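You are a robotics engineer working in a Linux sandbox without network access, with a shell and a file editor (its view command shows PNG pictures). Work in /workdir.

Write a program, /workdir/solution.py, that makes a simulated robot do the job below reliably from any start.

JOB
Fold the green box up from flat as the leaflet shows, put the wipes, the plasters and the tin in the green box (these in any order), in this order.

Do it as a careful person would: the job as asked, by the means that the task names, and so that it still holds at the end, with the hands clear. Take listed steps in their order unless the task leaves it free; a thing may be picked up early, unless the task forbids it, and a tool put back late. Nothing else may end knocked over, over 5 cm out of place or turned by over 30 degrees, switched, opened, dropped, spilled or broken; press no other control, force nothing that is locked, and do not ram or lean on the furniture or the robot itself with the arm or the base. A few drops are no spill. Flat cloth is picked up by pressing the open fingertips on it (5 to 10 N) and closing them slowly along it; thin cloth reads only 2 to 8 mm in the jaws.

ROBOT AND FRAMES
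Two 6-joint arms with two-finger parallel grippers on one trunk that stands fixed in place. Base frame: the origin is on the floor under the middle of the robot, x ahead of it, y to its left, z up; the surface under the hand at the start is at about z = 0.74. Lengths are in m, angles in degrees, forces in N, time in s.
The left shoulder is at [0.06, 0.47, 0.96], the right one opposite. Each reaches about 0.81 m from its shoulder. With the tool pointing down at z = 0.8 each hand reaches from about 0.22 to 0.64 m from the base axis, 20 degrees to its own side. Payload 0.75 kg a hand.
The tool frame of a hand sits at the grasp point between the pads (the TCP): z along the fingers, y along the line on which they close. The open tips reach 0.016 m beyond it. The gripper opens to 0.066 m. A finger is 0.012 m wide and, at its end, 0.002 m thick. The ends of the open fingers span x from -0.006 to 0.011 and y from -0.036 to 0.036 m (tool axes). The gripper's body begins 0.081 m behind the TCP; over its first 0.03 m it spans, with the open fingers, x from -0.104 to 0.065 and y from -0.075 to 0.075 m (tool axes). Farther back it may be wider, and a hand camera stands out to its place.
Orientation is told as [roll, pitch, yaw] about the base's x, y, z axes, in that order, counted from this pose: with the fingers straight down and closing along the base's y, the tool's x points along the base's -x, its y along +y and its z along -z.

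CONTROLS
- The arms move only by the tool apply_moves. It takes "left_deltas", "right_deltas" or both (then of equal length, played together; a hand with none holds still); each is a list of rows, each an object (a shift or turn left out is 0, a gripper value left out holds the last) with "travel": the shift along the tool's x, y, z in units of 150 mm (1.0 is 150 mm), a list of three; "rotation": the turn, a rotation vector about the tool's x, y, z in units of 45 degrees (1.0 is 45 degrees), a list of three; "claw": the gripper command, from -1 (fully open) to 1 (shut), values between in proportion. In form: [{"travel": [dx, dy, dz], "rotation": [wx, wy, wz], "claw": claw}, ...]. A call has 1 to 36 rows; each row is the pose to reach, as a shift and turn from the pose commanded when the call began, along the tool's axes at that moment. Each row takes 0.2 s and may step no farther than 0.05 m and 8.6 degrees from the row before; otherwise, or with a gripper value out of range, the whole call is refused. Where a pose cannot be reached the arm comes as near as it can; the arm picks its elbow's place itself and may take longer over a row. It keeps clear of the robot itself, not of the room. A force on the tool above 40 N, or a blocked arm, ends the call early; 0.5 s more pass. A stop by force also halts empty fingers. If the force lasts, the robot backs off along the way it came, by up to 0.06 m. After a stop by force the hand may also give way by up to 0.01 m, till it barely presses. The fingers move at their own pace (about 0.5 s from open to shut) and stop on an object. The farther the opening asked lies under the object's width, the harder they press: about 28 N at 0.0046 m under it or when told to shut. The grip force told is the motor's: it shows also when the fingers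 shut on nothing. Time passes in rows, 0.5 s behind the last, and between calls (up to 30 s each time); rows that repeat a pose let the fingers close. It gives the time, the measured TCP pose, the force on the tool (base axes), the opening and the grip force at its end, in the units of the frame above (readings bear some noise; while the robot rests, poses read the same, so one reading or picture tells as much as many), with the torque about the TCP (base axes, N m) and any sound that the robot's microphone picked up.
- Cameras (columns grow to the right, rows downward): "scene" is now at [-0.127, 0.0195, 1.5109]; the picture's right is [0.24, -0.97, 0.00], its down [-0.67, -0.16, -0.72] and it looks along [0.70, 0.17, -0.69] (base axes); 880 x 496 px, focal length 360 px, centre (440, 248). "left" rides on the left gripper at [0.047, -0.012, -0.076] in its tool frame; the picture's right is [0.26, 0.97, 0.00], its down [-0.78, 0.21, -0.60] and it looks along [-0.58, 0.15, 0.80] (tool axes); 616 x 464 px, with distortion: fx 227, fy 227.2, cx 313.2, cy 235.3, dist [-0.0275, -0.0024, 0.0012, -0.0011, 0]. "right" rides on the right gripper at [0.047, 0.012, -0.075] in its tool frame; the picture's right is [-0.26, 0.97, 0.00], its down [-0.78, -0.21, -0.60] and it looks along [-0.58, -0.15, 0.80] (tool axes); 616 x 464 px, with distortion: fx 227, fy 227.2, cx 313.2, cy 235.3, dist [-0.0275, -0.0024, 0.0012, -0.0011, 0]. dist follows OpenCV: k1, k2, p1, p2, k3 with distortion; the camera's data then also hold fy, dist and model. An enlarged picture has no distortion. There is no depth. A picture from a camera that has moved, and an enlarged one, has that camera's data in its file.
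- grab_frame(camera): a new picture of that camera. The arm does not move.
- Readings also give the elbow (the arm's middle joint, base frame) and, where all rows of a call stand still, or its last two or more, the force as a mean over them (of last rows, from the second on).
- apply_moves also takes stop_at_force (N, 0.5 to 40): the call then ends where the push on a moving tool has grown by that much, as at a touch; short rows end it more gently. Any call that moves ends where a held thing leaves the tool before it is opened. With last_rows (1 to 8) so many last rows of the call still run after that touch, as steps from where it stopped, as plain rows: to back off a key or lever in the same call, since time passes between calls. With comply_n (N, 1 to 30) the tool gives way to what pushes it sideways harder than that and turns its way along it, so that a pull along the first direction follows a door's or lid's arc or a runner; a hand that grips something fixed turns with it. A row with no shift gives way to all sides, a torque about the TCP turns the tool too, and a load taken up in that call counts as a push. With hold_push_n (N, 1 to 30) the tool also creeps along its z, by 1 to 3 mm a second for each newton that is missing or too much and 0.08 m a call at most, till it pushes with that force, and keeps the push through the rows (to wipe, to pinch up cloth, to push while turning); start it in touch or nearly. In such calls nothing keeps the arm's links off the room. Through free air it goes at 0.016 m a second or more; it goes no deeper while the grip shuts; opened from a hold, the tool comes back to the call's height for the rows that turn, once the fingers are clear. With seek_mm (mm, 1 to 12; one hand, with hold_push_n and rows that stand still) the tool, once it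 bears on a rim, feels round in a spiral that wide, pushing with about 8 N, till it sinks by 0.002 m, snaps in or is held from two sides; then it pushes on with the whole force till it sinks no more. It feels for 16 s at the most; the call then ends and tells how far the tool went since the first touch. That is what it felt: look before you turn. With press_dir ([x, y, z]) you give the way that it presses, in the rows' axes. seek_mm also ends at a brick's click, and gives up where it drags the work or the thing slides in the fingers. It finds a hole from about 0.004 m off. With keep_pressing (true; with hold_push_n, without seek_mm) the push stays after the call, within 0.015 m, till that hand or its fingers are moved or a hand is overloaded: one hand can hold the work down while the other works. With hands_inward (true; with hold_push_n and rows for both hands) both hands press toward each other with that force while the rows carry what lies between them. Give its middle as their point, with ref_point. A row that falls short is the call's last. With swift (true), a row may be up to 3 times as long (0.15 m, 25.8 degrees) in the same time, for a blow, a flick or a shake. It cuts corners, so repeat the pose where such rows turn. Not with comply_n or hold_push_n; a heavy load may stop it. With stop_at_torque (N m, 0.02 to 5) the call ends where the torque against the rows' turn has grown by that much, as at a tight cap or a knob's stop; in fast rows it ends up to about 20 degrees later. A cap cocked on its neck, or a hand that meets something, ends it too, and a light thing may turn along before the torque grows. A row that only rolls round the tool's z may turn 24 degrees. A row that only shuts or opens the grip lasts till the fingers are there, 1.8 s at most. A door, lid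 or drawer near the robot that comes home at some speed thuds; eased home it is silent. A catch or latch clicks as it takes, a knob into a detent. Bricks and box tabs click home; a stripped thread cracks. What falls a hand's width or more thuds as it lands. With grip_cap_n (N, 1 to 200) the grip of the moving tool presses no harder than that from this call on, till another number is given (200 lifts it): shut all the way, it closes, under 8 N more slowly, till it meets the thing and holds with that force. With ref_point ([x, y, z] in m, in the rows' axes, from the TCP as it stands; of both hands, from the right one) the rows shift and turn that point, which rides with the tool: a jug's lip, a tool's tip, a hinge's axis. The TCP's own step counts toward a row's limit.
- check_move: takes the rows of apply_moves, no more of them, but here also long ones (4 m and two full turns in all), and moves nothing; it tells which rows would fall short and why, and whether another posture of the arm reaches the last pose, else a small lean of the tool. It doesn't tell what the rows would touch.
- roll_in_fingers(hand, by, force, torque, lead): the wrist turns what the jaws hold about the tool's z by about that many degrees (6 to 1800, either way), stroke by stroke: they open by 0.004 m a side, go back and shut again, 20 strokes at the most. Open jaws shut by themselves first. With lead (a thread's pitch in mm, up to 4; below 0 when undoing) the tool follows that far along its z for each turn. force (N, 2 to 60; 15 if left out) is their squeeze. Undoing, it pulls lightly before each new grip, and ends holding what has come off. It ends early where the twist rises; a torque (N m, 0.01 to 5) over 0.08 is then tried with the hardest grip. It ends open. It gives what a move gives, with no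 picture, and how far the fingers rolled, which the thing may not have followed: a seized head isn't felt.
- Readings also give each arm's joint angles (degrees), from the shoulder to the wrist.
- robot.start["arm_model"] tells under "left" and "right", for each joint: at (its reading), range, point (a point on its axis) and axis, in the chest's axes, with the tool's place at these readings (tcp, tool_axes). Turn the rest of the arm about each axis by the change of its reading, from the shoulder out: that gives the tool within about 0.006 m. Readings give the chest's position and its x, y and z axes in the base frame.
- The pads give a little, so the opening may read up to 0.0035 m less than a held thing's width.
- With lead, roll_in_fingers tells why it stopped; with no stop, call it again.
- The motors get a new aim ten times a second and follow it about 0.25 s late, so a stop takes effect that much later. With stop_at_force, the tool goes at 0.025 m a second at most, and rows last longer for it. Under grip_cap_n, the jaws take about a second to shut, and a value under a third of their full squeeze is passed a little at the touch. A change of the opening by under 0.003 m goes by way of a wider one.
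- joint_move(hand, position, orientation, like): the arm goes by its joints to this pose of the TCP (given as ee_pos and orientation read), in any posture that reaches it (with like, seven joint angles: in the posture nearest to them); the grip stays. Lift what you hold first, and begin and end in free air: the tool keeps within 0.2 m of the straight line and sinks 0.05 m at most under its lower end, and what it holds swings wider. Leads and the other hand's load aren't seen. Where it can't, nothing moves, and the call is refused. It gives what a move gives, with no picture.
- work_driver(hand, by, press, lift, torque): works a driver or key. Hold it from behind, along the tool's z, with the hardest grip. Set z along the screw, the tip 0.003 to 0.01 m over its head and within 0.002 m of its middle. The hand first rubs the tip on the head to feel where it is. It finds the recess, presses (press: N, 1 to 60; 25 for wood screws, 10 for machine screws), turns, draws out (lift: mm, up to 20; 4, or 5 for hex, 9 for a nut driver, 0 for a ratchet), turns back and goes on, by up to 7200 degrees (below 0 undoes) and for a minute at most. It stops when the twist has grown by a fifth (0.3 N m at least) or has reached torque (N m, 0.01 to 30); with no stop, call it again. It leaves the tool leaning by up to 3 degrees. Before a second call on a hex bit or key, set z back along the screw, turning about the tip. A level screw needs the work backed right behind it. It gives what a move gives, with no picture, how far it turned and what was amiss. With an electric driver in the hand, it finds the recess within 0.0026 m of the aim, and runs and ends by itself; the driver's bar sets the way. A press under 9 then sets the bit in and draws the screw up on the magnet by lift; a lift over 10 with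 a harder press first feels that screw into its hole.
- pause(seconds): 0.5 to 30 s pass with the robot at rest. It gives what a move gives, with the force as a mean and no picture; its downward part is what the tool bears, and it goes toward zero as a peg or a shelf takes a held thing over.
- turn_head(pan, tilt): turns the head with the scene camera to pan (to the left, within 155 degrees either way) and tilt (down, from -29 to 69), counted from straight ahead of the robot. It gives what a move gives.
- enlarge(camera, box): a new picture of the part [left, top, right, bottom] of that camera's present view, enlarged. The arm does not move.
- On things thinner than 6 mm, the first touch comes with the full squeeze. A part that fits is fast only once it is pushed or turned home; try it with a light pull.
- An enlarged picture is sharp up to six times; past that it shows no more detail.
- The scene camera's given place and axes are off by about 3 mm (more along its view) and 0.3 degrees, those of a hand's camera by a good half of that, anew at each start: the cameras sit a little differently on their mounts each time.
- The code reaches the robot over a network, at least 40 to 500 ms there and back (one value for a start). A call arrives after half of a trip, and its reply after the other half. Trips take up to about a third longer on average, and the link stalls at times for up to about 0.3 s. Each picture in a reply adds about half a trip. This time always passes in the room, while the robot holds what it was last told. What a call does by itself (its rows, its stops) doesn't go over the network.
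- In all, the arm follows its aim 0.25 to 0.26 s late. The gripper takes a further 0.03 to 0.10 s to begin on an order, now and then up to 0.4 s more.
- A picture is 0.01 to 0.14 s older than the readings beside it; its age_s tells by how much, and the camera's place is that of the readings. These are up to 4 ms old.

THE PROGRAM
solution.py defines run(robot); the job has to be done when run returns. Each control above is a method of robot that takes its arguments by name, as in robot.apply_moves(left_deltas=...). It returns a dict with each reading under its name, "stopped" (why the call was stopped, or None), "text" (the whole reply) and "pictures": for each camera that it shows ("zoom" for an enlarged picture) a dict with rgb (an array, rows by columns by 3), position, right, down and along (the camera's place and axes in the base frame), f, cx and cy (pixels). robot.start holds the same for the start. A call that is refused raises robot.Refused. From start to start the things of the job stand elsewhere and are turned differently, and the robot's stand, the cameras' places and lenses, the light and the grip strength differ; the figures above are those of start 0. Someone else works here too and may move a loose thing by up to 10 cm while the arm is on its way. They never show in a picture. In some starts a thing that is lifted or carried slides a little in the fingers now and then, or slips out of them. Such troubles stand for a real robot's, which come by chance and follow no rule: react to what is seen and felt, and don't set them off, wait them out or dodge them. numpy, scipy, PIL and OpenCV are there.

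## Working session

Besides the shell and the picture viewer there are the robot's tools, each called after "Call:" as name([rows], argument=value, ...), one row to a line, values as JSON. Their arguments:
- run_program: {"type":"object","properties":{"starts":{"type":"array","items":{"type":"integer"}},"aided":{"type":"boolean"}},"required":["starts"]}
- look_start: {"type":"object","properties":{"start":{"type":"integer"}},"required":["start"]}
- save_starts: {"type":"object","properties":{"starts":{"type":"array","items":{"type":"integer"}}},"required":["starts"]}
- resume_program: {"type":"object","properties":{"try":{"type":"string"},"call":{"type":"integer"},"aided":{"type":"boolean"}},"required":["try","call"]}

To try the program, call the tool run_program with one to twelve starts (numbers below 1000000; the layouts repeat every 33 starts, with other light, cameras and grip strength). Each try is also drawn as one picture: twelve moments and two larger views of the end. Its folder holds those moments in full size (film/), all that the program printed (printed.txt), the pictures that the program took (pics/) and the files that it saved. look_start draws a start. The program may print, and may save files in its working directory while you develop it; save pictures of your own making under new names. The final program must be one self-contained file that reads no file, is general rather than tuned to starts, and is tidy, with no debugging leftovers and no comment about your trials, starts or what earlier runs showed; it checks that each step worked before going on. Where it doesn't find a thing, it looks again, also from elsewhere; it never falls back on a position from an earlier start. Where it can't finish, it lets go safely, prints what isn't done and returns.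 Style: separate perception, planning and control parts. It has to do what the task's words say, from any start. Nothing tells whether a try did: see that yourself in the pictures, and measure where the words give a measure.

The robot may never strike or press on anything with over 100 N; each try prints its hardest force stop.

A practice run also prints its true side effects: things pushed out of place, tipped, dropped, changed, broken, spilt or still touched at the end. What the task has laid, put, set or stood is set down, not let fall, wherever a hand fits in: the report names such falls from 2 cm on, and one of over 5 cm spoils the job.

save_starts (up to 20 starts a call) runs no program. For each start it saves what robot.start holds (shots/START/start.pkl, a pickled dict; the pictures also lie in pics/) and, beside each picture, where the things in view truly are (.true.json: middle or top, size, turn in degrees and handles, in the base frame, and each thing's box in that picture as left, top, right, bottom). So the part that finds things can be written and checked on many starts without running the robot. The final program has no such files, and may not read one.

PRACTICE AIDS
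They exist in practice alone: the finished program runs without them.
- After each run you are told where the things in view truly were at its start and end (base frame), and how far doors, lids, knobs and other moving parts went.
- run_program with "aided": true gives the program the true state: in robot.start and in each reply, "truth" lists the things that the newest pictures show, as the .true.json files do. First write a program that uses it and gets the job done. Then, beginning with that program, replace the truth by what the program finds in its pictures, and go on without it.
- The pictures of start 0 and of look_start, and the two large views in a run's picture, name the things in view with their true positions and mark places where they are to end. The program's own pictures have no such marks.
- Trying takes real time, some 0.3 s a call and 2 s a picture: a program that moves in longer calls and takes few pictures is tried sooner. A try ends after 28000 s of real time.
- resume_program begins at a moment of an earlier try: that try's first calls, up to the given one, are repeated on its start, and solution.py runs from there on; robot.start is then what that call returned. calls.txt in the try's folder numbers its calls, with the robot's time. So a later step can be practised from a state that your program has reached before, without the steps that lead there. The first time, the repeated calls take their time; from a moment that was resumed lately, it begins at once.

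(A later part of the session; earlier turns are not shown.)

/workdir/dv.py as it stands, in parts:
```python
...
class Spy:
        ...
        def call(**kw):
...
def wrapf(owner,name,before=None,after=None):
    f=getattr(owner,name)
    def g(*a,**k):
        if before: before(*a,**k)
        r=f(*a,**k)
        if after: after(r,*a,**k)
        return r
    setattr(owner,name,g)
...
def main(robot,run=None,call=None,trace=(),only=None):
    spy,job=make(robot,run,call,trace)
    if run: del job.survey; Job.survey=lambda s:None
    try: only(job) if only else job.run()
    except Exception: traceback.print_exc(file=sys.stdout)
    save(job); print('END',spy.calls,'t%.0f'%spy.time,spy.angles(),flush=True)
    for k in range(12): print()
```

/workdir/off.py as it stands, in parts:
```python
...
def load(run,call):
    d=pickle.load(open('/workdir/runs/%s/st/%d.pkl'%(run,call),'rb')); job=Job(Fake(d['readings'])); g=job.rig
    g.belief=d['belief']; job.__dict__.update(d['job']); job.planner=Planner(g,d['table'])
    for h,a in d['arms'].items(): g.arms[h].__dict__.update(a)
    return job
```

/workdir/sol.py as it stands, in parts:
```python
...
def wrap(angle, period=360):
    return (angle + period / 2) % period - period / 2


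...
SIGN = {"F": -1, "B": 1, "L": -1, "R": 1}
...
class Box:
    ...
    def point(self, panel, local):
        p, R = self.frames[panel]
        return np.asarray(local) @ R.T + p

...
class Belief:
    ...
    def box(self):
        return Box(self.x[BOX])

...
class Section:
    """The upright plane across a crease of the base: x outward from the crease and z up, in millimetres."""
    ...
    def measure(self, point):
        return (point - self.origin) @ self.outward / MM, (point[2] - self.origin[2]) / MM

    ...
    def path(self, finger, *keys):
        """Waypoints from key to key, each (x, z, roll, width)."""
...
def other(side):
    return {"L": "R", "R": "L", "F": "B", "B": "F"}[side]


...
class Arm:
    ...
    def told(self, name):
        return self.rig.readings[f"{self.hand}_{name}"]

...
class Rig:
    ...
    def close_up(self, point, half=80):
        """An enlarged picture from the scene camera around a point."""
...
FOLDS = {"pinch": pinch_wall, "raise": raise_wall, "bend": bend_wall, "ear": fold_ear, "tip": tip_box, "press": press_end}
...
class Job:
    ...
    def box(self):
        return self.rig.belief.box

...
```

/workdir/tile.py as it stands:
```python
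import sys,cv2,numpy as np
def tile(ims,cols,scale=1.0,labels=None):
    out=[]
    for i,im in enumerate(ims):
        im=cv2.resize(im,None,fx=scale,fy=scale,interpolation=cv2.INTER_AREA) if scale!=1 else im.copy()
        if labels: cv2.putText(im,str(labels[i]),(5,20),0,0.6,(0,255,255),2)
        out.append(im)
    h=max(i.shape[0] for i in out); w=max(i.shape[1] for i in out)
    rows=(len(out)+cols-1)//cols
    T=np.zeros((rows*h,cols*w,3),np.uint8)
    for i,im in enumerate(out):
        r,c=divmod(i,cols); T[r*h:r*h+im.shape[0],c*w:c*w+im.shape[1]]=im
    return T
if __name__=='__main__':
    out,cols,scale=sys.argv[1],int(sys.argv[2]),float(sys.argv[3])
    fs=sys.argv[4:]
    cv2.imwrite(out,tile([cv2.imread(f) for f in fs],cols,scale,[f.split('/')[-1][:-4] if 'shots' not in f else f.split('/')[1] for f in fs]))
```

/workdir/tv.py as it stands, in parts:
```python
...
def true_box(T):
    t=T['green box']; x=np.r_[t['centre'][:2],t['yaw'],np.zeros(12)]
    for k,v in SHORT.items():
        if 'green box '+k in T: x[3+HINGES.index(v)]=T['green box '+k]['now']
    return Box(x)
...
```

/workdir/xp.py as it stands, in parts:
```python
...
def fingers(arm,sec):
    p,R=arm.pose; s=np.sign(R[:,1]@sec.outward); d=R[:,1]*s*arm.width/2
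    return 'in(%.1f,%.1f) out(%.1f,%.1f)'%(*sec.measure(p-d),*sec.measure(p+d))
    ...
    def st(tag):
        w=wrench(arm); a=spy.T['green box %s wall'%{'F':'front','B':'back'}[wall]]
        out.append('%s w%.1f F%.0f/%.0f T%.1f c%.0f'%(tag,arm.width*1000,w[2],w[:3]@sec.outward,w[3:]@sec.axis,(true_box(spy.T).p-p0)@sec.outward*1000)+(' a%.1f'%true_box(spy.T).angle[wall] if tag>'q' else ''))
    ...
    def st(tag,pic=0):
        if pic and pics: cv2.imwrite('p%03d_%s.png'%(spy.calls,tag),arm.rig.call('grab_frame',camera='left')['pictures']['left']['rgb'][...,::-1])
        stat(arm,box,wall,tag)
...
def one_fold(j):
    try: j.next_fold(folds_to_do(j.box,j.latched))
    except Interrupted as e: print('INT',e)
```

```bash
cd /workdir; cat dv.py; cat xp.py; for r in 083_start3 078_start0 078_start9 068_start6; do echo == $r; grep -v "^   see\|^   find\|^   rest\|^   hand\|^   put\|^$" runs/$r/printed.txt | grep -A4 "tuck\|press" | cut -c1-170; done
```

```text
"""dev harness for sol.py: logs against truth, saves looks, resume"""
import os,sys,pickle,traceback,time,glob
import sol
from sol import *
from tv import true_box,SHORT,draw
from tile import tile
class Spy:
    def __init__(s,robot):
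        s.robot=robot; s.start=robot.start; s.Refused=robot.Refused; s.T={}; s.calls=0; s.time=0; s.seen=[]; s.note(robot.start); s._ang=[]; s.raw=[]; s.job=None; s.trace=False
    def note(s,o):
        if o.get('truth') is not None: s.seen=[t['name'] for t in o.get('truth',[])]
        for t in o.get('truth',[]): s.T[t['name']]=t
    def __getattr__(s,name):
        f=getattr(s.robot,name)
        def call(**kw):
            try: o=f(**kw)
            except s.Refused as e: s.calls+=1; print('  !! refused',s.calls,str(e)[:200]); raise
            s.calls+=1; s.note(o)
            if 'left_ee_pos' in o:
                s.time=o['time']
                e=[(k,v) for k,v in o.items() if not k.startswith(('left','right','chest','head','stops so')) and k not in('text','time','stopped','truth','pictures')]
                if o.get('stopped'): print('  !! stop',s.calls,str(o['stopped'])[:110],*['%s%s'%(a.hand[0],np.round((np.array(o[a.hand+'_ee_pos'])-a.aim[0])*1000)) for a in s.job.rig.arms.values() if a.pressing])
                e=[x for x in e if not x[0].startswith('stopped in')]
                if e: print('  !!',s.calls,str(e)[:330])
                if name=='apply_moves' and any('reach' in k for k in o): print('  !!',s.calls,[(k,v) for k,v in o.items() if 'reach' in k])
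                if s.trace and name=='apply_moves':
                    h='left' if 'left_deltas' in kw else 'right'
                    ang=s.angles().split(' '); new=[x for x in ang if x not in getattr(s,'_ang',[])]; s._ang=ang
                    print(' .',s.calls,h[0],'w%.1f g%.0f'%(o[h+'_gripper_width']*1000,o[h+'_grip_force']),'F%.0f,%.0f,%.0f'%tuple(o[h+'_wrist_force']),*new)
            return o
        return call
    def angles(s):
        if 'green box' not in s.T: return ''
        b=true_box(s.T); t=s.T['green box']
        return '(%.0f,%.0f,%d%s) '%(b.p[0]*1000,b.p[1]*1000,b.yaw,' T%d'%t['tilt'] if t['tilt']>1 else '')+' '.join('%s%.0f%s'%(k,v,'' if 'green box '+LONG[k] in s.seen else '?') for k,v in b.angle.items() if abs(v)>3)
LONG={v:k for k,v in SHORT.items()}
def errors(box,T):
    if 'green box' not in T: return ''
    t=true_box(T); x=t.state.copy()
    if abs(wrap(box.yaw-x[2]))>90:
        sw=str.maketrans('FBLR','BFRL'); x=np.r_[x[:2],x[2]+180,[t.angle[h.translate(sw)] for h in HINGES]]
    e=box.state-x; a=dict(zip(HINGES,e[3:]))
    for m in 'LR': a[m+'i']+=a.pop(m+'t')
    return 'err %.1f %.1f %.1f '%(e[0]*1000,e[1]*1000,wrap(e[2]))+' '.join('%s%+.0f'%(k,v) for k,v in a.items() if abs(v)>2.5)
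def shape(box): return '(%.0f,%.0f,%.0f) '%(box.p[0]*1000,box.p[1]*1000,box.yaw)+' '.join('%s%.0f'%(k,v) for k,v in box.angle.items() if abs(v)>3)
def save(job):
    spy=job.rig.robot; os.makedirs('st',exist_ok=True); g=job.rig
    d=dict(belief=g.belief,arms={h:{k:v for k,v in a.__dict__.items() if k!='rig'} for h,a in g.arms.items()},readings={k:v for k,v in g.readings.items() if k!='pictures'},T=spy.T,table=job.planner and job.planner.table,
           job={k:v for k,v in job.__dict__.items() if k not in('rig','left','right','planner')})
    pickle.dump(d,open('st/%d.pkl'%spy.calls,'wb'))
def wrapf(owner,name,before=None,after=None):
    f=getattr(owner,name)
    def g(*a,**k):
        if before: before(*a,**k)
        r=f(*a,**k)
        if after: after(r,*a,**k)
        return r
    setattr(owner,name,g)
def make(robot,run=None,call=None,trace=()):
    spy=Spy(robot); job=spy.job=Job(spy); os.makedirs('looks',exist_ok=True); last={}
    init=Picture.__init__
    def pinit(self,data,source,reading=None): init(self,data,source,reading); self.data=data
    Picture.__init__=pinit
    def sighted(r,prior,pics,changed=(),reaches=None):
        print('   see',spy.calls,'%s'%''.join(p.source[0] for p in pics),'s%.0f d%.2f'%(r.score,r.doubt),*r.wrong,errors(r.box,spy.T))
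        pickle.dump(dict(prior=prior,T=spy.T,changed=changed,reaches=reaches,post=r.belief,pics=[({k:(cv2.imencode('.png',v)[1] if k=='rgb' else v) for k,v in p.data.items()},p.source,p.reading) for p in pics]),open('looks/%d.pkl'%spy.calls,'wb'))
    wrapf(sol,'sight_box',after=sighted)
    def head(kind,txt):
        spy.trace=kind in trace; print(last.get('at',spy.calls),'t%.0f'%spy.time,kind,txt,'|',spy.angles(),flush=True)
    def at(j,*a): last['at']=spy.calls; save(j)
    wrapf(SagModel,'learn',after=lambda r,m,aim,p,R,*a:r or print('  !! resync',spy.calls,m.hand,np.round((p-chain(m.hand,aim)[0])*1000)))
    wrapf(Job,'next_fold',before=at)
    wrapf(Job,'fold',before=lambda j,s,w:head(s.kind,'%s %s'%(s.part,w.options or '')))
    wrapf(Job,'tuck',before=lambda j,s,w:head(s.kind,'%s %s'%(s.part,w[1].options)))
    wrapf(Job,'move_box',before=lambda j,w,p:head('move','%s -> %s'%(w.options,np.round(p[-1]*[1000,1000,1]))))
    wrapf(Job,'calibrate',after=lambda r,j,a:None if last.get(a.hand) else (last.update({a.hand:1}),print('  calib',a.hand,np.round(j.rig.belief.x[ARM[a.hand]]*([1]*6+[1000]*3+[1]*3),1))))
    wrapf(Job,'next_transfer',before=at)
    wrapf(Job,'transfer',before=lambda j,s,w:head('pack','%s %s spin%d p%d r%d w%.0f slot%s'%(s.thing.name,w.hand,w.options['grasp'].spin,w.options['grasp'].pitch,w.options['grasp'].roll,w.options['grasp'].opening*1000,np.round(s.slot.p[:2]*1000))))
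    def thing_log(tag,r,**d):
        th,su=r; t=spy.T.get(th.name); e=''
        if t: e='%s y%+.0f'%(np.round((th.p-t['centre'])*1000,1),0 if th.round else wrap(th.yaw-t['yaw'],180))+(' tilt%.0f/%d'%(th.tilt,t['tilt']) if th.tilt>3 or t['tilt']>1 else '')+('' if th.name in spy.seen else '?')
        print('   %s'%tag,spy.calls,th.name,d['pic'].source[0],'%.2f'%su,e)
        p=d.pop('pic'); pickle.dump(dict(d,result=r,T=spy.T,pic=({k:(cv2.imencode('.png',v)[1] if k=='rgb' else v) for k,v in p.data.items()},p.source,p.p,p.R)),open('things/%d.pkl'%spy.calls,'wb'))
    os.makedirs('things',exist_ok=True)
    wrapf(sol,'sight_thing',before=lambda *a:last.update(inner=1),after=lambda r,n,place,pic,box:(last.update(inner=0),thing_log('find',r,place=place,pic=pic,box=box)))
    wrapf(sol,'fit_thing',after=lambda r,g,sp,views,box:None if last.get('inner') else thing_log('hand' if sp is IN_HAND else 'rest' if sp is AT_REST else 'put ',r,guess=g,spread=sp,pic=views[0].pic,box=box))
    def inbox(r,arm,pose):
        b=true_box(spy.T); print('   set',spy.calls,*['%s%s%s'%(n[0],np.round((np.array(spy.T[n]['centre'])-b.p)@b.R*1000).astype(int),'y%.0f'%wrap(spy.T[n]['yaw']-b.yaw-90,180) if n!='tin' else '') for n in GOODS if n in spy.T and np.linalg.norm(spy.T[n]['centre']-b.p)<0.12])
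    wrapf(sol,'set_down',after=inbox)
    job.head=head
    if run:
        d=pickle.load(open('/workdir/runs/%s/st/%d.pkl'%(run,call),'rb')); spy.calls=call; g=job.rig
        g.belief=d['belief']; g.readings=d['readings']; spy.T=d['T']; job.__dict__.update(d['job']); job.planner=Planner(g,d['table']); last.update(left=1)
        for h,a in d['arms'].items(): g.arms[h].__dict__.update(a)
        g.picture('scene'); job.survey=lambda:None
    Job.head=staticmethod(head); del job.head
    return spy,job
def main(robot,run=None,call=None,trace=(),only=None):
    spy,job=make(robot,run,call,trace)
    if run: del job.survey; Job.survey=lambda s:None
    try: only(job) if only else job.run()
    except Exception: traceback.print_exc(file=sys.stdout)
    save(job); print('END',spy.calls,'t%.0f'%spy.time,spy.angles(),flush=True)
    for k in range(12): print()
"""pinch experiments"""
from dv import *
def fingers(arm,sec):
    p,R=arm.pose; s=np.sign(R[:,1]@sec.outward); d=R[:,1]*s*arm.width/2
    return 'in(%.1f,%.1f) out(%.1f,%.1f)'%(*sec.measure(p-d),*sec.measure(p+d))
def wrench(arm): return np.r_[arm.told('wrist_force'),arm.told('wrist_torque')]
def stat(arm,box,wall,tag):
    spy=arm.rig.robot; sec=Section(box,wall); w=wrench(arm); t=true_box(spy.T)
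    if not hasattr(box,'t0'): box.t0=t.p
    print('  %-6s'%tag,'w%.1f g%.0f'%(arm.width*1000,arm.told('grip_force')),fingers(arm,sec),'Fz%.0f Fo%.0f Fa%.0f T%.2f'%(w[2],w[:3]@sec.outward,w[:3]@sec.axis,w[3:]@sec.axis),'card%+.0f'%((t.p-box.t0)@sec.outward*1000),spy.angles().split(')')[1])
VARIANTS=[]
def pinch2(arm,box,wall):
    v=dict(press=24,cap=12,top=44,roll0=-2.5 if box.angle[wall]<10 else -.5,inset=3,width=66); v.update(VARIANTS.pop(0) if VARIANTS else {}); press,cap,top,roll0,inset,width=v.values()
    sec=Section(box,wall); st=lambda tag:stat(arm,box,wall,tag)
    hold=lambda z,r=roll0,w=width:sec.hold(INNER,-inset,z,r,w)
    arm.follow([hold(40),hold(6)]); arm.settle(); st('hover'); arm.go(*hold(1.4),loaded=True); arm.bear(press); st('press')
    w=arm.grip(0,cap)/MM; st('shut')
    if w>45:
        rs=np.linspace(roll0,top,16)[1:]
        for part in np.split(rs,3): arm.follow(keep_jaws(hold(1.4,r,w-2) for r in part),press=press); st('r%.0f'%part[-1])
    else: top=roll0
    arm.follow([hold(4,top,w)[:2],hold(8,top,66),hold(8,top,66)],loaded=True)
    arm.follow([hold(25,top/2,66),hold(70,0,66)]); print('  ->',arm.rig.robot.angles())
def passes(job,fn,n=4,limit=45):
    sol.FOLDS['pinch']=fn
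    for k in range(n):
        todo=[[Step('pinch',w,{w:min(job.box.angle[w]+17,38)})] for w in sorted('FB',key=lambda w:-job.box.angle[w]) if job.box.angle[w]<limit]
        if not todo: break
        job.next_fold(todo)
def fresh(job): job.survey(); job.calibrate(job.left)
def probe(arm,box,wall):
    v=dict(press=32,cap=12,roll0=-2,inset=3,top=12); u=VARIANTS.pop(0); v.update(u); press,cap,roll0,inset,top=v.values()
    sec=Section(box,wall); spy=arm.rig.robot; out=[]; p0=true_box(spy.T).p
    def st(tag):
        w=wrench(arm); a=spy.T['green box %s wall'%{'F':'front','B':'back'}[wall]]
        out.append('%s w%.1f F%.0f/%.0f T%.1f c%.0f'%(tag,arm.width*1000,w[2],w[:3]@sec.outward,w[3:]@sec.axis,(true_box(spy.T).p-p0)@sec.outward*1000)+(' a%.1f'%true_box(spy.T).angle[wall] if tag>'q' else ''))
    hold=lambda z,r=roll0,w=66:sec.hold(INNER,-inset,z,r,w)
    arm.follow([hold(40),hold(7)]); arm.settle(); arm.go(*hold(1.4),loaded=True); arm.bear(press); st('p')
    w=arm.grip(0,cap)/MM; st('g')
    if w>45:
        arm.follow(keep_jaws(hold(1.4,r,w-2) for r in (2,5)),press=press); st('r')
        arm.follow(keep_jaws(hold(1.4,r,w-2) for r in (8,top)),press=press); st('s')
        arm.follow(keep_jaws(hold(1.4,r,w-2) for r in (3,0)),press=press)
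    arm.go(*hold(4,0,w)[:2],loaded=True); arm.follow([hold(8,0),hold(8,0),hold(70,0)])
    print(*u.items(),' | '.join(out))
def probes(job,vs):
    VARIANTS[:]=vs; sol.FOLDS['pinch']=probe; Job.count=lambda *a:None
    import builtins; P=builtins.print
    dvp=lambda *a,**k:None if not a or str(a[0]).startswith('   see') or 'pinch' in a else P(*a,**k)
    import dv; dv.print=dvp
    while VARIANTS:
        try: job.next_fold([[Step('pinch','B',{'B':0})]])
        except Interrupted as e: P('INT',str(e)[:60]); job.let_go(); job.expect_change(); job.look([job.left])
def pinch3(arm,box,wall,roll=0):
    v=dict(press=30,cap=9,roll0=-1.8,inset=4.5,parts=((2.4,6.5),(10.7,15)),pics=1); v.update(VARIANTS.pop(0)); press,cap,roll0,inset,parts,pics=v.values()
    sec=Section(box,wall); spy=arm.rig.robot
    def st(tag,pic=0):
        if pic and pics: cv2.imwrite('p%03d_%s.png'%(spy.calls,tag),arm.rig.call('grab_frame',camera='left')['pictures']['left']['rgb'][...,::-1])
        stat(arm,box,wall,tag)
    hold=lambda z,r=roll0,w=66:sec.hold(INNER,-inset,z,r,w)
    arm.follow([hold(40),hold(6)]); arm.settle(); st('hover',1); arm.go(*hold(1.4),loaded=True); st('touch'); arm.bear(press); st('press',1)
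    w=arm.grip(0,cap)/MM; st('shut',1)
    for part in parts: arm.follow(keep_jaws(hold(1.4,r,w-1) for r in part),press=press); st('r%.0f'%part[-1],1)
    arm.follow(keep_jaws(hold(1.4,r,w-2) for r in (8,3,0)),press=press)
    arm.go(*hold(4,0,w)[:2],loaded=True); arm.follow([hold(8,0),hold(8,0),hold(70,0)]); print(' q',np.round(arm.wanted))
def probes3(job,vs,wall='B',fn=None):
    VARIANTS[:]=vs; sol.FOLDS['pinch']=fn or pinch3; Job.count=lambda *a:None
    while VARIANTS:
        print(VARIANTS[0])
        try: job.next_fold([[Step('pinch',wall,{wall:0})]])
        except Interrupted as e: print('INT',str(e)[:60]); job.let_go(); job.expect_change(); job.look([job.left])
def probe4(arm,box,wall,roll=0):
    v=dict(press=28,press2=28,cap=13,cap2=13,roll0=-2,inset=4.5); u=VARIANTS.pop(0); v.update(u); press,press2,cap,cap2,roll0,inset=v.values()
    sec=Section(box,wall); spy=arm.rig.robot; out=[]; p0=true_box(spy.T).p
    def st(tag):
        w=wrench(arm); t=true_box(spy.T)
        out.append('%s w%.1f g%.0f F%.0f T%.1f'%(tag,arm.width*1000,arm.told('grip_force'),w[2],w[3:]@sec.axis)+(' a%.0f'%max(t.angle['F'],t.angle['B']) if tag>'q' else ''))
    hold=lambda z,r=roll0,w=66:sec.hold(INNER,-inset,z,r,w)
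    arm.follow([hold(40),hold(6)]); arm.settle(); arm.go(*hold(1.4),loaded=True); arm.bear(press)
    w=arm.grip(0,cap)/MM; st('g')
    if w>45:
        arm.follow(keep_jaws(hold(1.4,r,w-1) for r in (-0.5,2.5)),press=press); st('r')
        arm.follow(keep_jaws(hold(1.4,r,w-1) for r in (6,9.5,13)),press=press2,grip_cap_n=cap2); st('s')
        arm.follow(keep_jaws(hold(1.4,r,w-2) for r in (6,0,-1)),press=press)
    arm.go(*hold(4,0,w)[:2],loaded=True); arm.follow([hold(8,0),hold(8,0),hold(70,0)])
    print('=',*u.values(),' | '.join(out))
def quiet():
    import builtins,dv; P=builtins.print
    dv.print=lambda *a,**k:None if not a or str(a[0]).startswith(('   see','  !!')) or 'pinch' in a else P(*a,**k)
def probes4(job,vs,fn):
    VARIANTS[:]=vs; sol.FOLDS['pinch']=fn; Job.count=lambda *a:None; quiet()
    while VARIANTS:
        try: job.next_fold([[Step('pinch',w,{w:0}) for w in 'FB']])
        except Interrupted as e: print('INT',str(e)[:60]); job.let_go(); job.expect_change(); job.look([job.left])
def probe5(arm,box,wall,roll=0):
    v=dict(press=30,cap=12,roll0=-2,inset=4.5,mode='step',rate=3,extra=0); u=VARIANTS.pop(0); v.update(u); press,cap,roll0,inset,mode,rate,extra=v.values()
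    sec=Section(box,wall); spy=arm.rig.robot; out=[]; p0=true_box(spy.T).p
    def st(tag):
        w=wrench(arm); t=true_box(spy.T); p,R=arm.pose; s=np.sign(R[:,1]@sec.outward); d=R[:,1]*s*arm.width/2
        out.append('%s w%.1f g%.0f F%.0f/%.0f/%.0f x%.0f c%.0f'%(tag,arm.width*1000,arm.told('grip_force'),w[2],w[:3]@sec.outward,w[:3]@sec.axis,sec.measure(p-d)[0],(t.p-p0)@sec.outward*1000)+(' a%.0f'%max(t.angle['F'],t.angle['B']) if tag>'q' else ''))
    hold=lambda z,r=roll0,w=66:sec.hold(INNER,-inset,z,r,w)
    arm.follow([hold(40),hold(6)]); arm.settle(); arm.go(*hold(1.4),loaded=True); arm.bear(press)
    w=arm.grip(0,cap)/MM; st('g')
    if mode=='step':
        for r in np.arange(roll0+rate,13.1,rate):
            arm.go(*hold(1.4,r,w-1)[:2],press=press); st('r%.0f'%r)
            if arm.width<0.05: break
            ex=arm.told('wrist_force')[2]-arm.idle_force[2]-press; arm.trim[2]=np.clip(arm.trim[2]+0.8*ex*extra,-20,0)
    elif mode=='freeze':
        aim=arm.sag.aim; push=arm.push.copy(); arm.sag.aim=lambda q,p:aim(q,np.where([0,1,1,0,0,0],push,p))
        arm.follow(keep_jaws(hold(1.4,r,w-1) for r in np.arange(roll0+rate,13.1,rate)),press=press); st('s'); del arm.sag.aim
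    else:
        arm.follow(keep_jaws(hold(1.4,r,w-1) for r in np.arange(roll0+rate,13.1,rate)),press=press); st('s')
    arm.trim[2]=0
    arm.follow(keep_jaws(hold(1.4,r,w-2) for r in (6,0,-1)),press=15)
    arm.go(*hold(4,0,w)[:2],loaded=True); arm.follow([hold(8,0),hold(8,0),hold(70,0)])
    print('=',*u.values(),' | '.join(out))
def probes5(job,vs,fn,wall):
    VARIANTS[:]=vs; sol.FOLDS['pinch']=fn; Job.count=lambda *a:None; quiet()
    while VARIANTS:
        try: job.next_fold([[Step('pinch',wall,{wall:0})]])
        except Interrupted as e: print('INT',str(e)[:60]); job.let_go(); job.expect_change(); job.look([job.left])
def watch(job,hand='right'):
    """print truth after each skill-level move of a hand"""
    spy=job.rig.robot
    def show(tag):
        a=job.rig.arms[hand]; b=job.box; held=watch.end; sec=Section(b,held); p=a.pose[0]; g=a.goal[0]; F=np.array(a.told('wrist_force'))
        print('  ',spy.calls,tag,'w%.0f'%(a.width*1000),'x%.0f z%.0f (goal %.0f %.0f)'%(*sec.measure(p),*sec.measure(g)),'F%.0f/%.0f'%(F[2],F@sec.outward),spy.angles())
    wrapf(Job,'tuck',before=lambda j,s,w:setattr(watch,'end',other(s.part)))
    wrapf(sol,'hold_ears',before=lambda *a,**k:job.rig.close_up(job.box.p))
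    wrapf(sol,'hold_end',before=lambda *a,**k:job.rig.close_up(job.box.p))
    wrapf(sol,'push_flap_over',before=lambda *a,**k:job.rig.close_up(job.box.p))
    wrapf(Job,'walls_held',after=lambda r,*x,**k:show('walls %s'%(r and np.round(r,1))))
    for n in ('lift_flap','push_flap_over','roll_flap'): wrapf(sol,n,after=lambda *a,n=n,**k:show(n))
def one_fold(j):
    try: j.next_fold(folds_to_do(j.box,j.latched))
    except Interrupted as e: print('INT',e)
== 083_start3
325 t447 tuck L {'lean': 30} | (353,180,-79) F72 LF77 RF76 B71 LB75 RB77 Lo44 Ro44
  calib right [-0.4 -0.1 -0.1  1.2  1.6  1.5  6.3 -2.1 -1.4  0.1  0.1 -0.1]
Interrupted (tuck L): the walls have not come up
409 t546 tuck L {'lean': 15} | (366,125,-79) F74 LF78 RF77 B73 LB76 RB78 Lo49 Ro35
  !! stop 450 stopped in row 2 (left hand): the held thing left the tool; the commanded pose is now the measured one r[ 2.  9. 17.]
  !! 454 [('heard', 'click, click')]
464 t616 move {'wall': 'F'} -> [358. 122.  41.] | (368,122,-79) F90? LF90 RF85 B89 LB90 RB84 Lo90 Lt81 Li98 Ro36
479 t648 tuck R {'lean': 15} | (351,122,41) F90 LF90 RF85 B89 LB90 RB85 Lo90 Lt81 Li98 Ro36
  !! stop 507 stopped in row 2 (left hand): the held thing left the tool; the commanded pose is now the measured one r[2. 2. 6.]
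  !! stop 510 stopped in row 2 (left hand): the held thing left the tool; the commanded pose is now the measured one r[1. 2. 6.]
  !! 514 [('heard', 'click, click')]
536 t720 pack tin left spin330 p-34 r0 w66 slot[ 58. -12.] | (353,125,40) F90? LF90? RF90? B89 LB90? RB90 Lo90? Lt82? Li98? Ro90? Rt81 Ri98?
== 078_start0
357 t644 tuck R {'lean': 22} | (348,189,55) F73 LF77 RF78 B77 LB77 RB78 Lo32 Ro45
  calib right [-0.3 -0.1  0.3  1.1 -0.6  0.2  4.7 -2.   3.9 -0.   0.  -0.1]
  !! stop 409 stopped in row 2 (left hand): the held thing left the tool; the commanded pose is now the measured one r[ 6.  8. 19.]
  !! stop 412 stopped in row 1 (left hand): the held thing left the tool; the commanded pose is now the measured one r[ 5.  8. 20.]
  !! 414 [('heard', 'click, click')]
--
438 t796 tuck L {'lean': 22} | (303,219,-93) F91 LF86 RF90 B91 LB87 RB90 Lo37 Ro90 Rt81 Ri98
  !! stop 467 stopped in row 2 (left hand): the held thing left the tool; the commanded pose is now the measured one r[ 6.  3. 11.]
  !! 467 [('heard', 'click, click')]
492 t885 pack tin left spin210 p12 r0 w66 slot[ 58. -12.] | (302,220,-93) F91 LF90 RF90? B91 LB90 RB90? Lo90 Lt82 Li97 Ro90? Rt82? Ri98?
   set 518 t[57 -7 16]
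== 078_start9
312 t492 tuck L {'lean': 15} | (371,114,-86) F70 LF77 RF78 B72 LB77 RB77 Lo45 Ro45
  calib right [ 0.1 -0.1 -0.1  0.5 -2.1 -1.5 -3.6 -3.4  2.   0.   0.1  0. ]
  !! stop 360 stopped in row 2 (left hand): the held thing left the tool; the commanded pose is now the measured one r[ 7.  7. 19.]
  !! stop 369 stopped in row 1 (left hand): the held thing left the tool; the commanded pose is now the measured one r[ 6.  7. 18.]
  !! 371 [('heard', 'click, click')]
--
394 t634 tuck R {'lean': 15} | (359,65,49) F91 LF90 RF87 B91 LB90 RB88 Lo90 Lt80 Li99 Ro44
  !! stop 419 stopped in row 2 (left hand): the held thing left the tool; the commanded pose is now the measured one r[ 3.  5. 11.]
  !! stop 423 stopped in row 1 (left hand): the held thing left the tool; the commanded pose is now the measured one r[ 3.  5. 11.]
  !! stop 424 stopped in row 1 (left hand): the held thing left the tool; the commanded pose is now the measured one r[0. 0. 0.]
  !! stop 425 stopped in row 1 (left hand): the held thing left the tool; the commanded pose is now the measured one
--
434 t692 press R  | (358,66,50) F91 LF90 RF90 B91? LB90 RB90 Lo90 Lt81 Li98 Ro90 Rt80 Ri100
  !! 445 [('heard', 'click, click')]
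461 t728 move {'wall': 'F'} -> [359.  38.  20.] | (357,67,50) F91? LF90? RF90? B91? LB90? RB90? Lo90? Lt81? Li98? Ro90? Rt88? Ri91?
476 t763 pack tin right spin60 p-34 r0 w66 slot[ 58. -12.] | (356,36,20) F91? LF90? RF90? B91? LB90? RB90? Lo90? Lt81? Li98? Ro90? Rt88? Ri91?
   set 505 t[59 -6 16]
== 068_start6
394 t714 tuck R {'lean': 30} | (490,125,-101) F70 LF78 RF77 B70 LB79 RB77 Lo45 Ro45
  calib right [-0.3  0.2  0.1  0.8  1.4 -0.7  8.2 -1.4  3.3 -0.   0.1 -0.1]
  !! stop 456 stopped in row 2 (left hand): the held thing left the tool; the commanded pose is now the measured one r[ 9.  7. 24.]
  !! 456 [('stopped in row 2 (left hand)', 'the held thing left the tool; the commanded pose is now the measured one')]
  !! 460 [('heard', 'click, click')]
--
519 t932 tuck L {'lean': 15} | (451,124,63) F91 LF90? RF86 B88 LB90 RB83 Lo90 Lt81 Li99 Ro35
  !! stop 544 stopped in row 2 (left hand): the held thing left the tool; the commanded pose is now the measured one r[ 3.  1. 10.]
  !! 544 [('stopped in row 2 (left hand)', 'the held thing left the tool; the commanded pose is now the measured one')]
  !! 547 [('heard', 'click, click')]
569 t1014 move {'wall': 'F'} -> [427.  16. 288.] | (454,122,63) F90? LF90? RF90? B88? LB90? RB90? Lo90? Lt81? Li98? Ro90? Rt82? Ri97?
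```

```bash
cd /workdir; sed -n 424,500p runs/083_start20/calls.txt | cut -c1-200
```

```text
424 592.2 s apply_moves
425 592.3 s enlarge
426 592.4 s grab_frame
427 596.2 s apply_moves
428 602.0 s apply_moves
429 602.1 s enlarge
430 602.2 s grab_frame
431 602.3 s grab_frame
432 603.5 s apply_moves
433 604.3 s apply_moves
434 605.2 s apply_moves
435 606.0 s apply_moves
436 607.1 s apply_moves
437 608.3 s apply_moves
438 614.0 s apply_moves
439 614.1 s enlarge
440 614.2 s grab_frame
441 614.3 s grab_frame
442 617.5 s apply_moves
443 619.5 s apply_moves
444 620.4 s apply_moves
445 622.1 s apply_moves
446 623.1 s apply_moves
447 624.3 s apply_moves
448 625.5 s apply_moves
449 626.6 s apply_moves
450 628.2 s apply_moves
451 629.9 s apply_moves
452 630.7 s apply_moves
453 631.5 s apply_moves
454 632.5 s apply_moves
455 633.4 s apply_moves
456 634.2 s apply_moves
457 635.0 s apply_moves
458 636.8 s apply_moves
459 637.8 s apply_moves
460 638.8 s apply_moves
461 640.3 s apply_moves
462 641.7 s apply_moves
463 642.5 s joint_move
464 642.6 s enlarge
465 642.7 s grab_frame
466 642.8 s grab_frame
467 652.0 s apply_moves
468 652.8 s joint_move
469 653.7 s apply_moves
470 653.7 s enlarge
471 653.9 s grab_frame
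472 658.6 s apply_moves
473 660.0 s apply_moves
474 660.8 s apply_moves
475 661.5 s apply_moves
476 662.3 s apply_moves
477 663.7 s apply_moves
478 664.5 s apply_moves
479 665.7 s apply_moves
480 666.5 s apply_moves
481 667.8 s apply_moves
482 668.6 s apply_moves
483 670.0 s apply_moves
484 670.8 s apply_moves
485 671.5 s apply_moves
486 672.3 s apply_moves
487 673.7 s apply_moves
488 674.5 s apply_moves
489 675.7 s apply_moves
490 675.8 s enlarge
491 675.9 s grab_frame
492 678.7 s apply_moves
493 678.9 s enlarge
494 679.0 s grab_frame
495 684.0 s apply_moves
496 685.3 s apply_moves
497 686.1 s apply_moves
498 686.9 s apply_moves
499 688.3 s apply_moves
500 689.0 s apply_moves
```

```bash
cd /workdir; cat >> xp.py <<'EOF'
def endstate(spy,end=None):
    b=true_box(spy.T); out=[]
    for e in 'LR':
        if b.angle[e+'t']+b.angle[e+'i']>20 and (end is None or e in end):
            x,z=Section(b,e).measure(b.point(e+'i',X*SIGN[e]*0.222))
            out.append('%s o%.1f t%.1f i%.1f tab(%.1f,%.1f) e%.0f/%.0f'%(e,b.angle[e+'o'],b.angle[e+'t'],b.angle[e+'i'],x,z,b.angle[e+'F'],b.angle[e+'B']))
    return ' '.join(out)+' W%.1f/%.1f'%(b.angle['F'],b.angle['B'])+(' T%.1f'%spy.T['green box']['tilt'] if spy.T['green box']['tilt']>.5 else '')
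def fine(job,on=('roll_flap','press_end')):
    """fine trace of the left hand at an end"""
    spy=job.rig.robot; st=dict(end=None); call=job.rig.call
    def traced(name,**k):
        r=call(name,**k)
        if st['end'] and name=='apply_moves' and 'left_deltas' in k:
            a=job.left; sec=Section(job.box,st['end']); tb=true_box(spy.T)
            te=st['end'] if abs(wrap(job.box.yaw-tb.yaw))<90 else other(st['end']); F=np.array(a.told('wrist_force'))
            print('  .',spy.calls,'w%.1f g%.0f'%(a.width*1000,a.told('grip_force')),fingers(a,sec),'F%.0f/%.0f'%(F[2],F@sec.outward),endstate(spy,te))
        return r
    job.rig.call=traced; fine.st=st
    for n in on:
        wrapf(sol,n,before=lambda arm,box,end,*a,**k:st.update(end=end),after=lambda *a,**k:st.update(end=None))
    sol.FOLDS['press']=sol.press_end
    wrapf(sol,'push_flap_over',before=lambda *a,**k:job.rig.close_up(job.box.p))
EOF
cat > solution.py <<'EOF'
import sys; sys.path.insert(0,'/workdir')
import dv,xp,sol
def go(j):
    xp.fine(j); xp.one_fold(j)
    if j.clicks['R']<2 or j.clicks['L']<2: xp.one_fold(j)
def run(robot): dv.main(robot,'083_start20',426,only=go)
EOF
python3 - <<'EOF'
import pickle,glob
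import sys; sys.path.insert(0,'/workdir')
from xp import *
class S: pass
for r,c in (('083_start20',466),('083_start20',491),('083_start20',516),('083_start25',538),('083_start25',567),('083_start3',536),('078_start9',434),('078_start9',461)):
    s=S(); s.T=pickle.load(open('runs/%s/st/%d.pkl'%(r,c),'rb'))['T']; print(r,c,endstate(s))
EOF
```

```text
083_start20 466 L o89.5 t82.0 i97.2 tab(-7.7,0.2) e90/90 R o89.8 t69.6 i108.8 tab(-8.1,1.7) e90/90 W88.6/87.4
083_start20 491 L o89.5 t82.0 i97.2 tab(-7.7,0.2) e90/90 R o89.8 t69.9 i108.3 tab(-8.3,1.6) e90/90 W88.6/87.0
083_start20 516 L o89.5 t82.0 i97.2 tab(-7.7,0.2) e90/90 R o89.7 t70.0 i107.9 tab(-8.6,1.6) e90/90 W88.6/87.0
083_start25 538 L o89.8 t69.5 i109.0 tab(-8.0,1.7) e90/90 R o89.6 t81.1 i98.1 tab(-7.6,0.3) e90/90 W87.9/88.7
083_start25 567 L o89.8 t69.8 i108.4 tab(-8.3,1.6) e90/90 R o89.6 t81.1 i98.1 tab(-7.6,0.3) e90/90 W87.9/88.7
083_start3 536 L o89.6 t81.6 i97.6 tab(-7.6,0.3) e90/90 R o89.6 t81.3 i98.0 tab(-7.5,0.3) e90/90 W89.5/89.3
078_start9 434 L o89.6 t80.7 i98.5 tab(-7.6,0.4) e90/90 R o89.6 t79.7 i99.5 tab(-7.6,0.5) e90/90 W90.9/91.2
078_start9 461 L o89.6 t80.7 i98.5 tab(-7.6,0.4) e90/90 R o89.5 t87.9 i91.4 tab(-7.6,-0.5) e90/90 W90.9/91.2
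```

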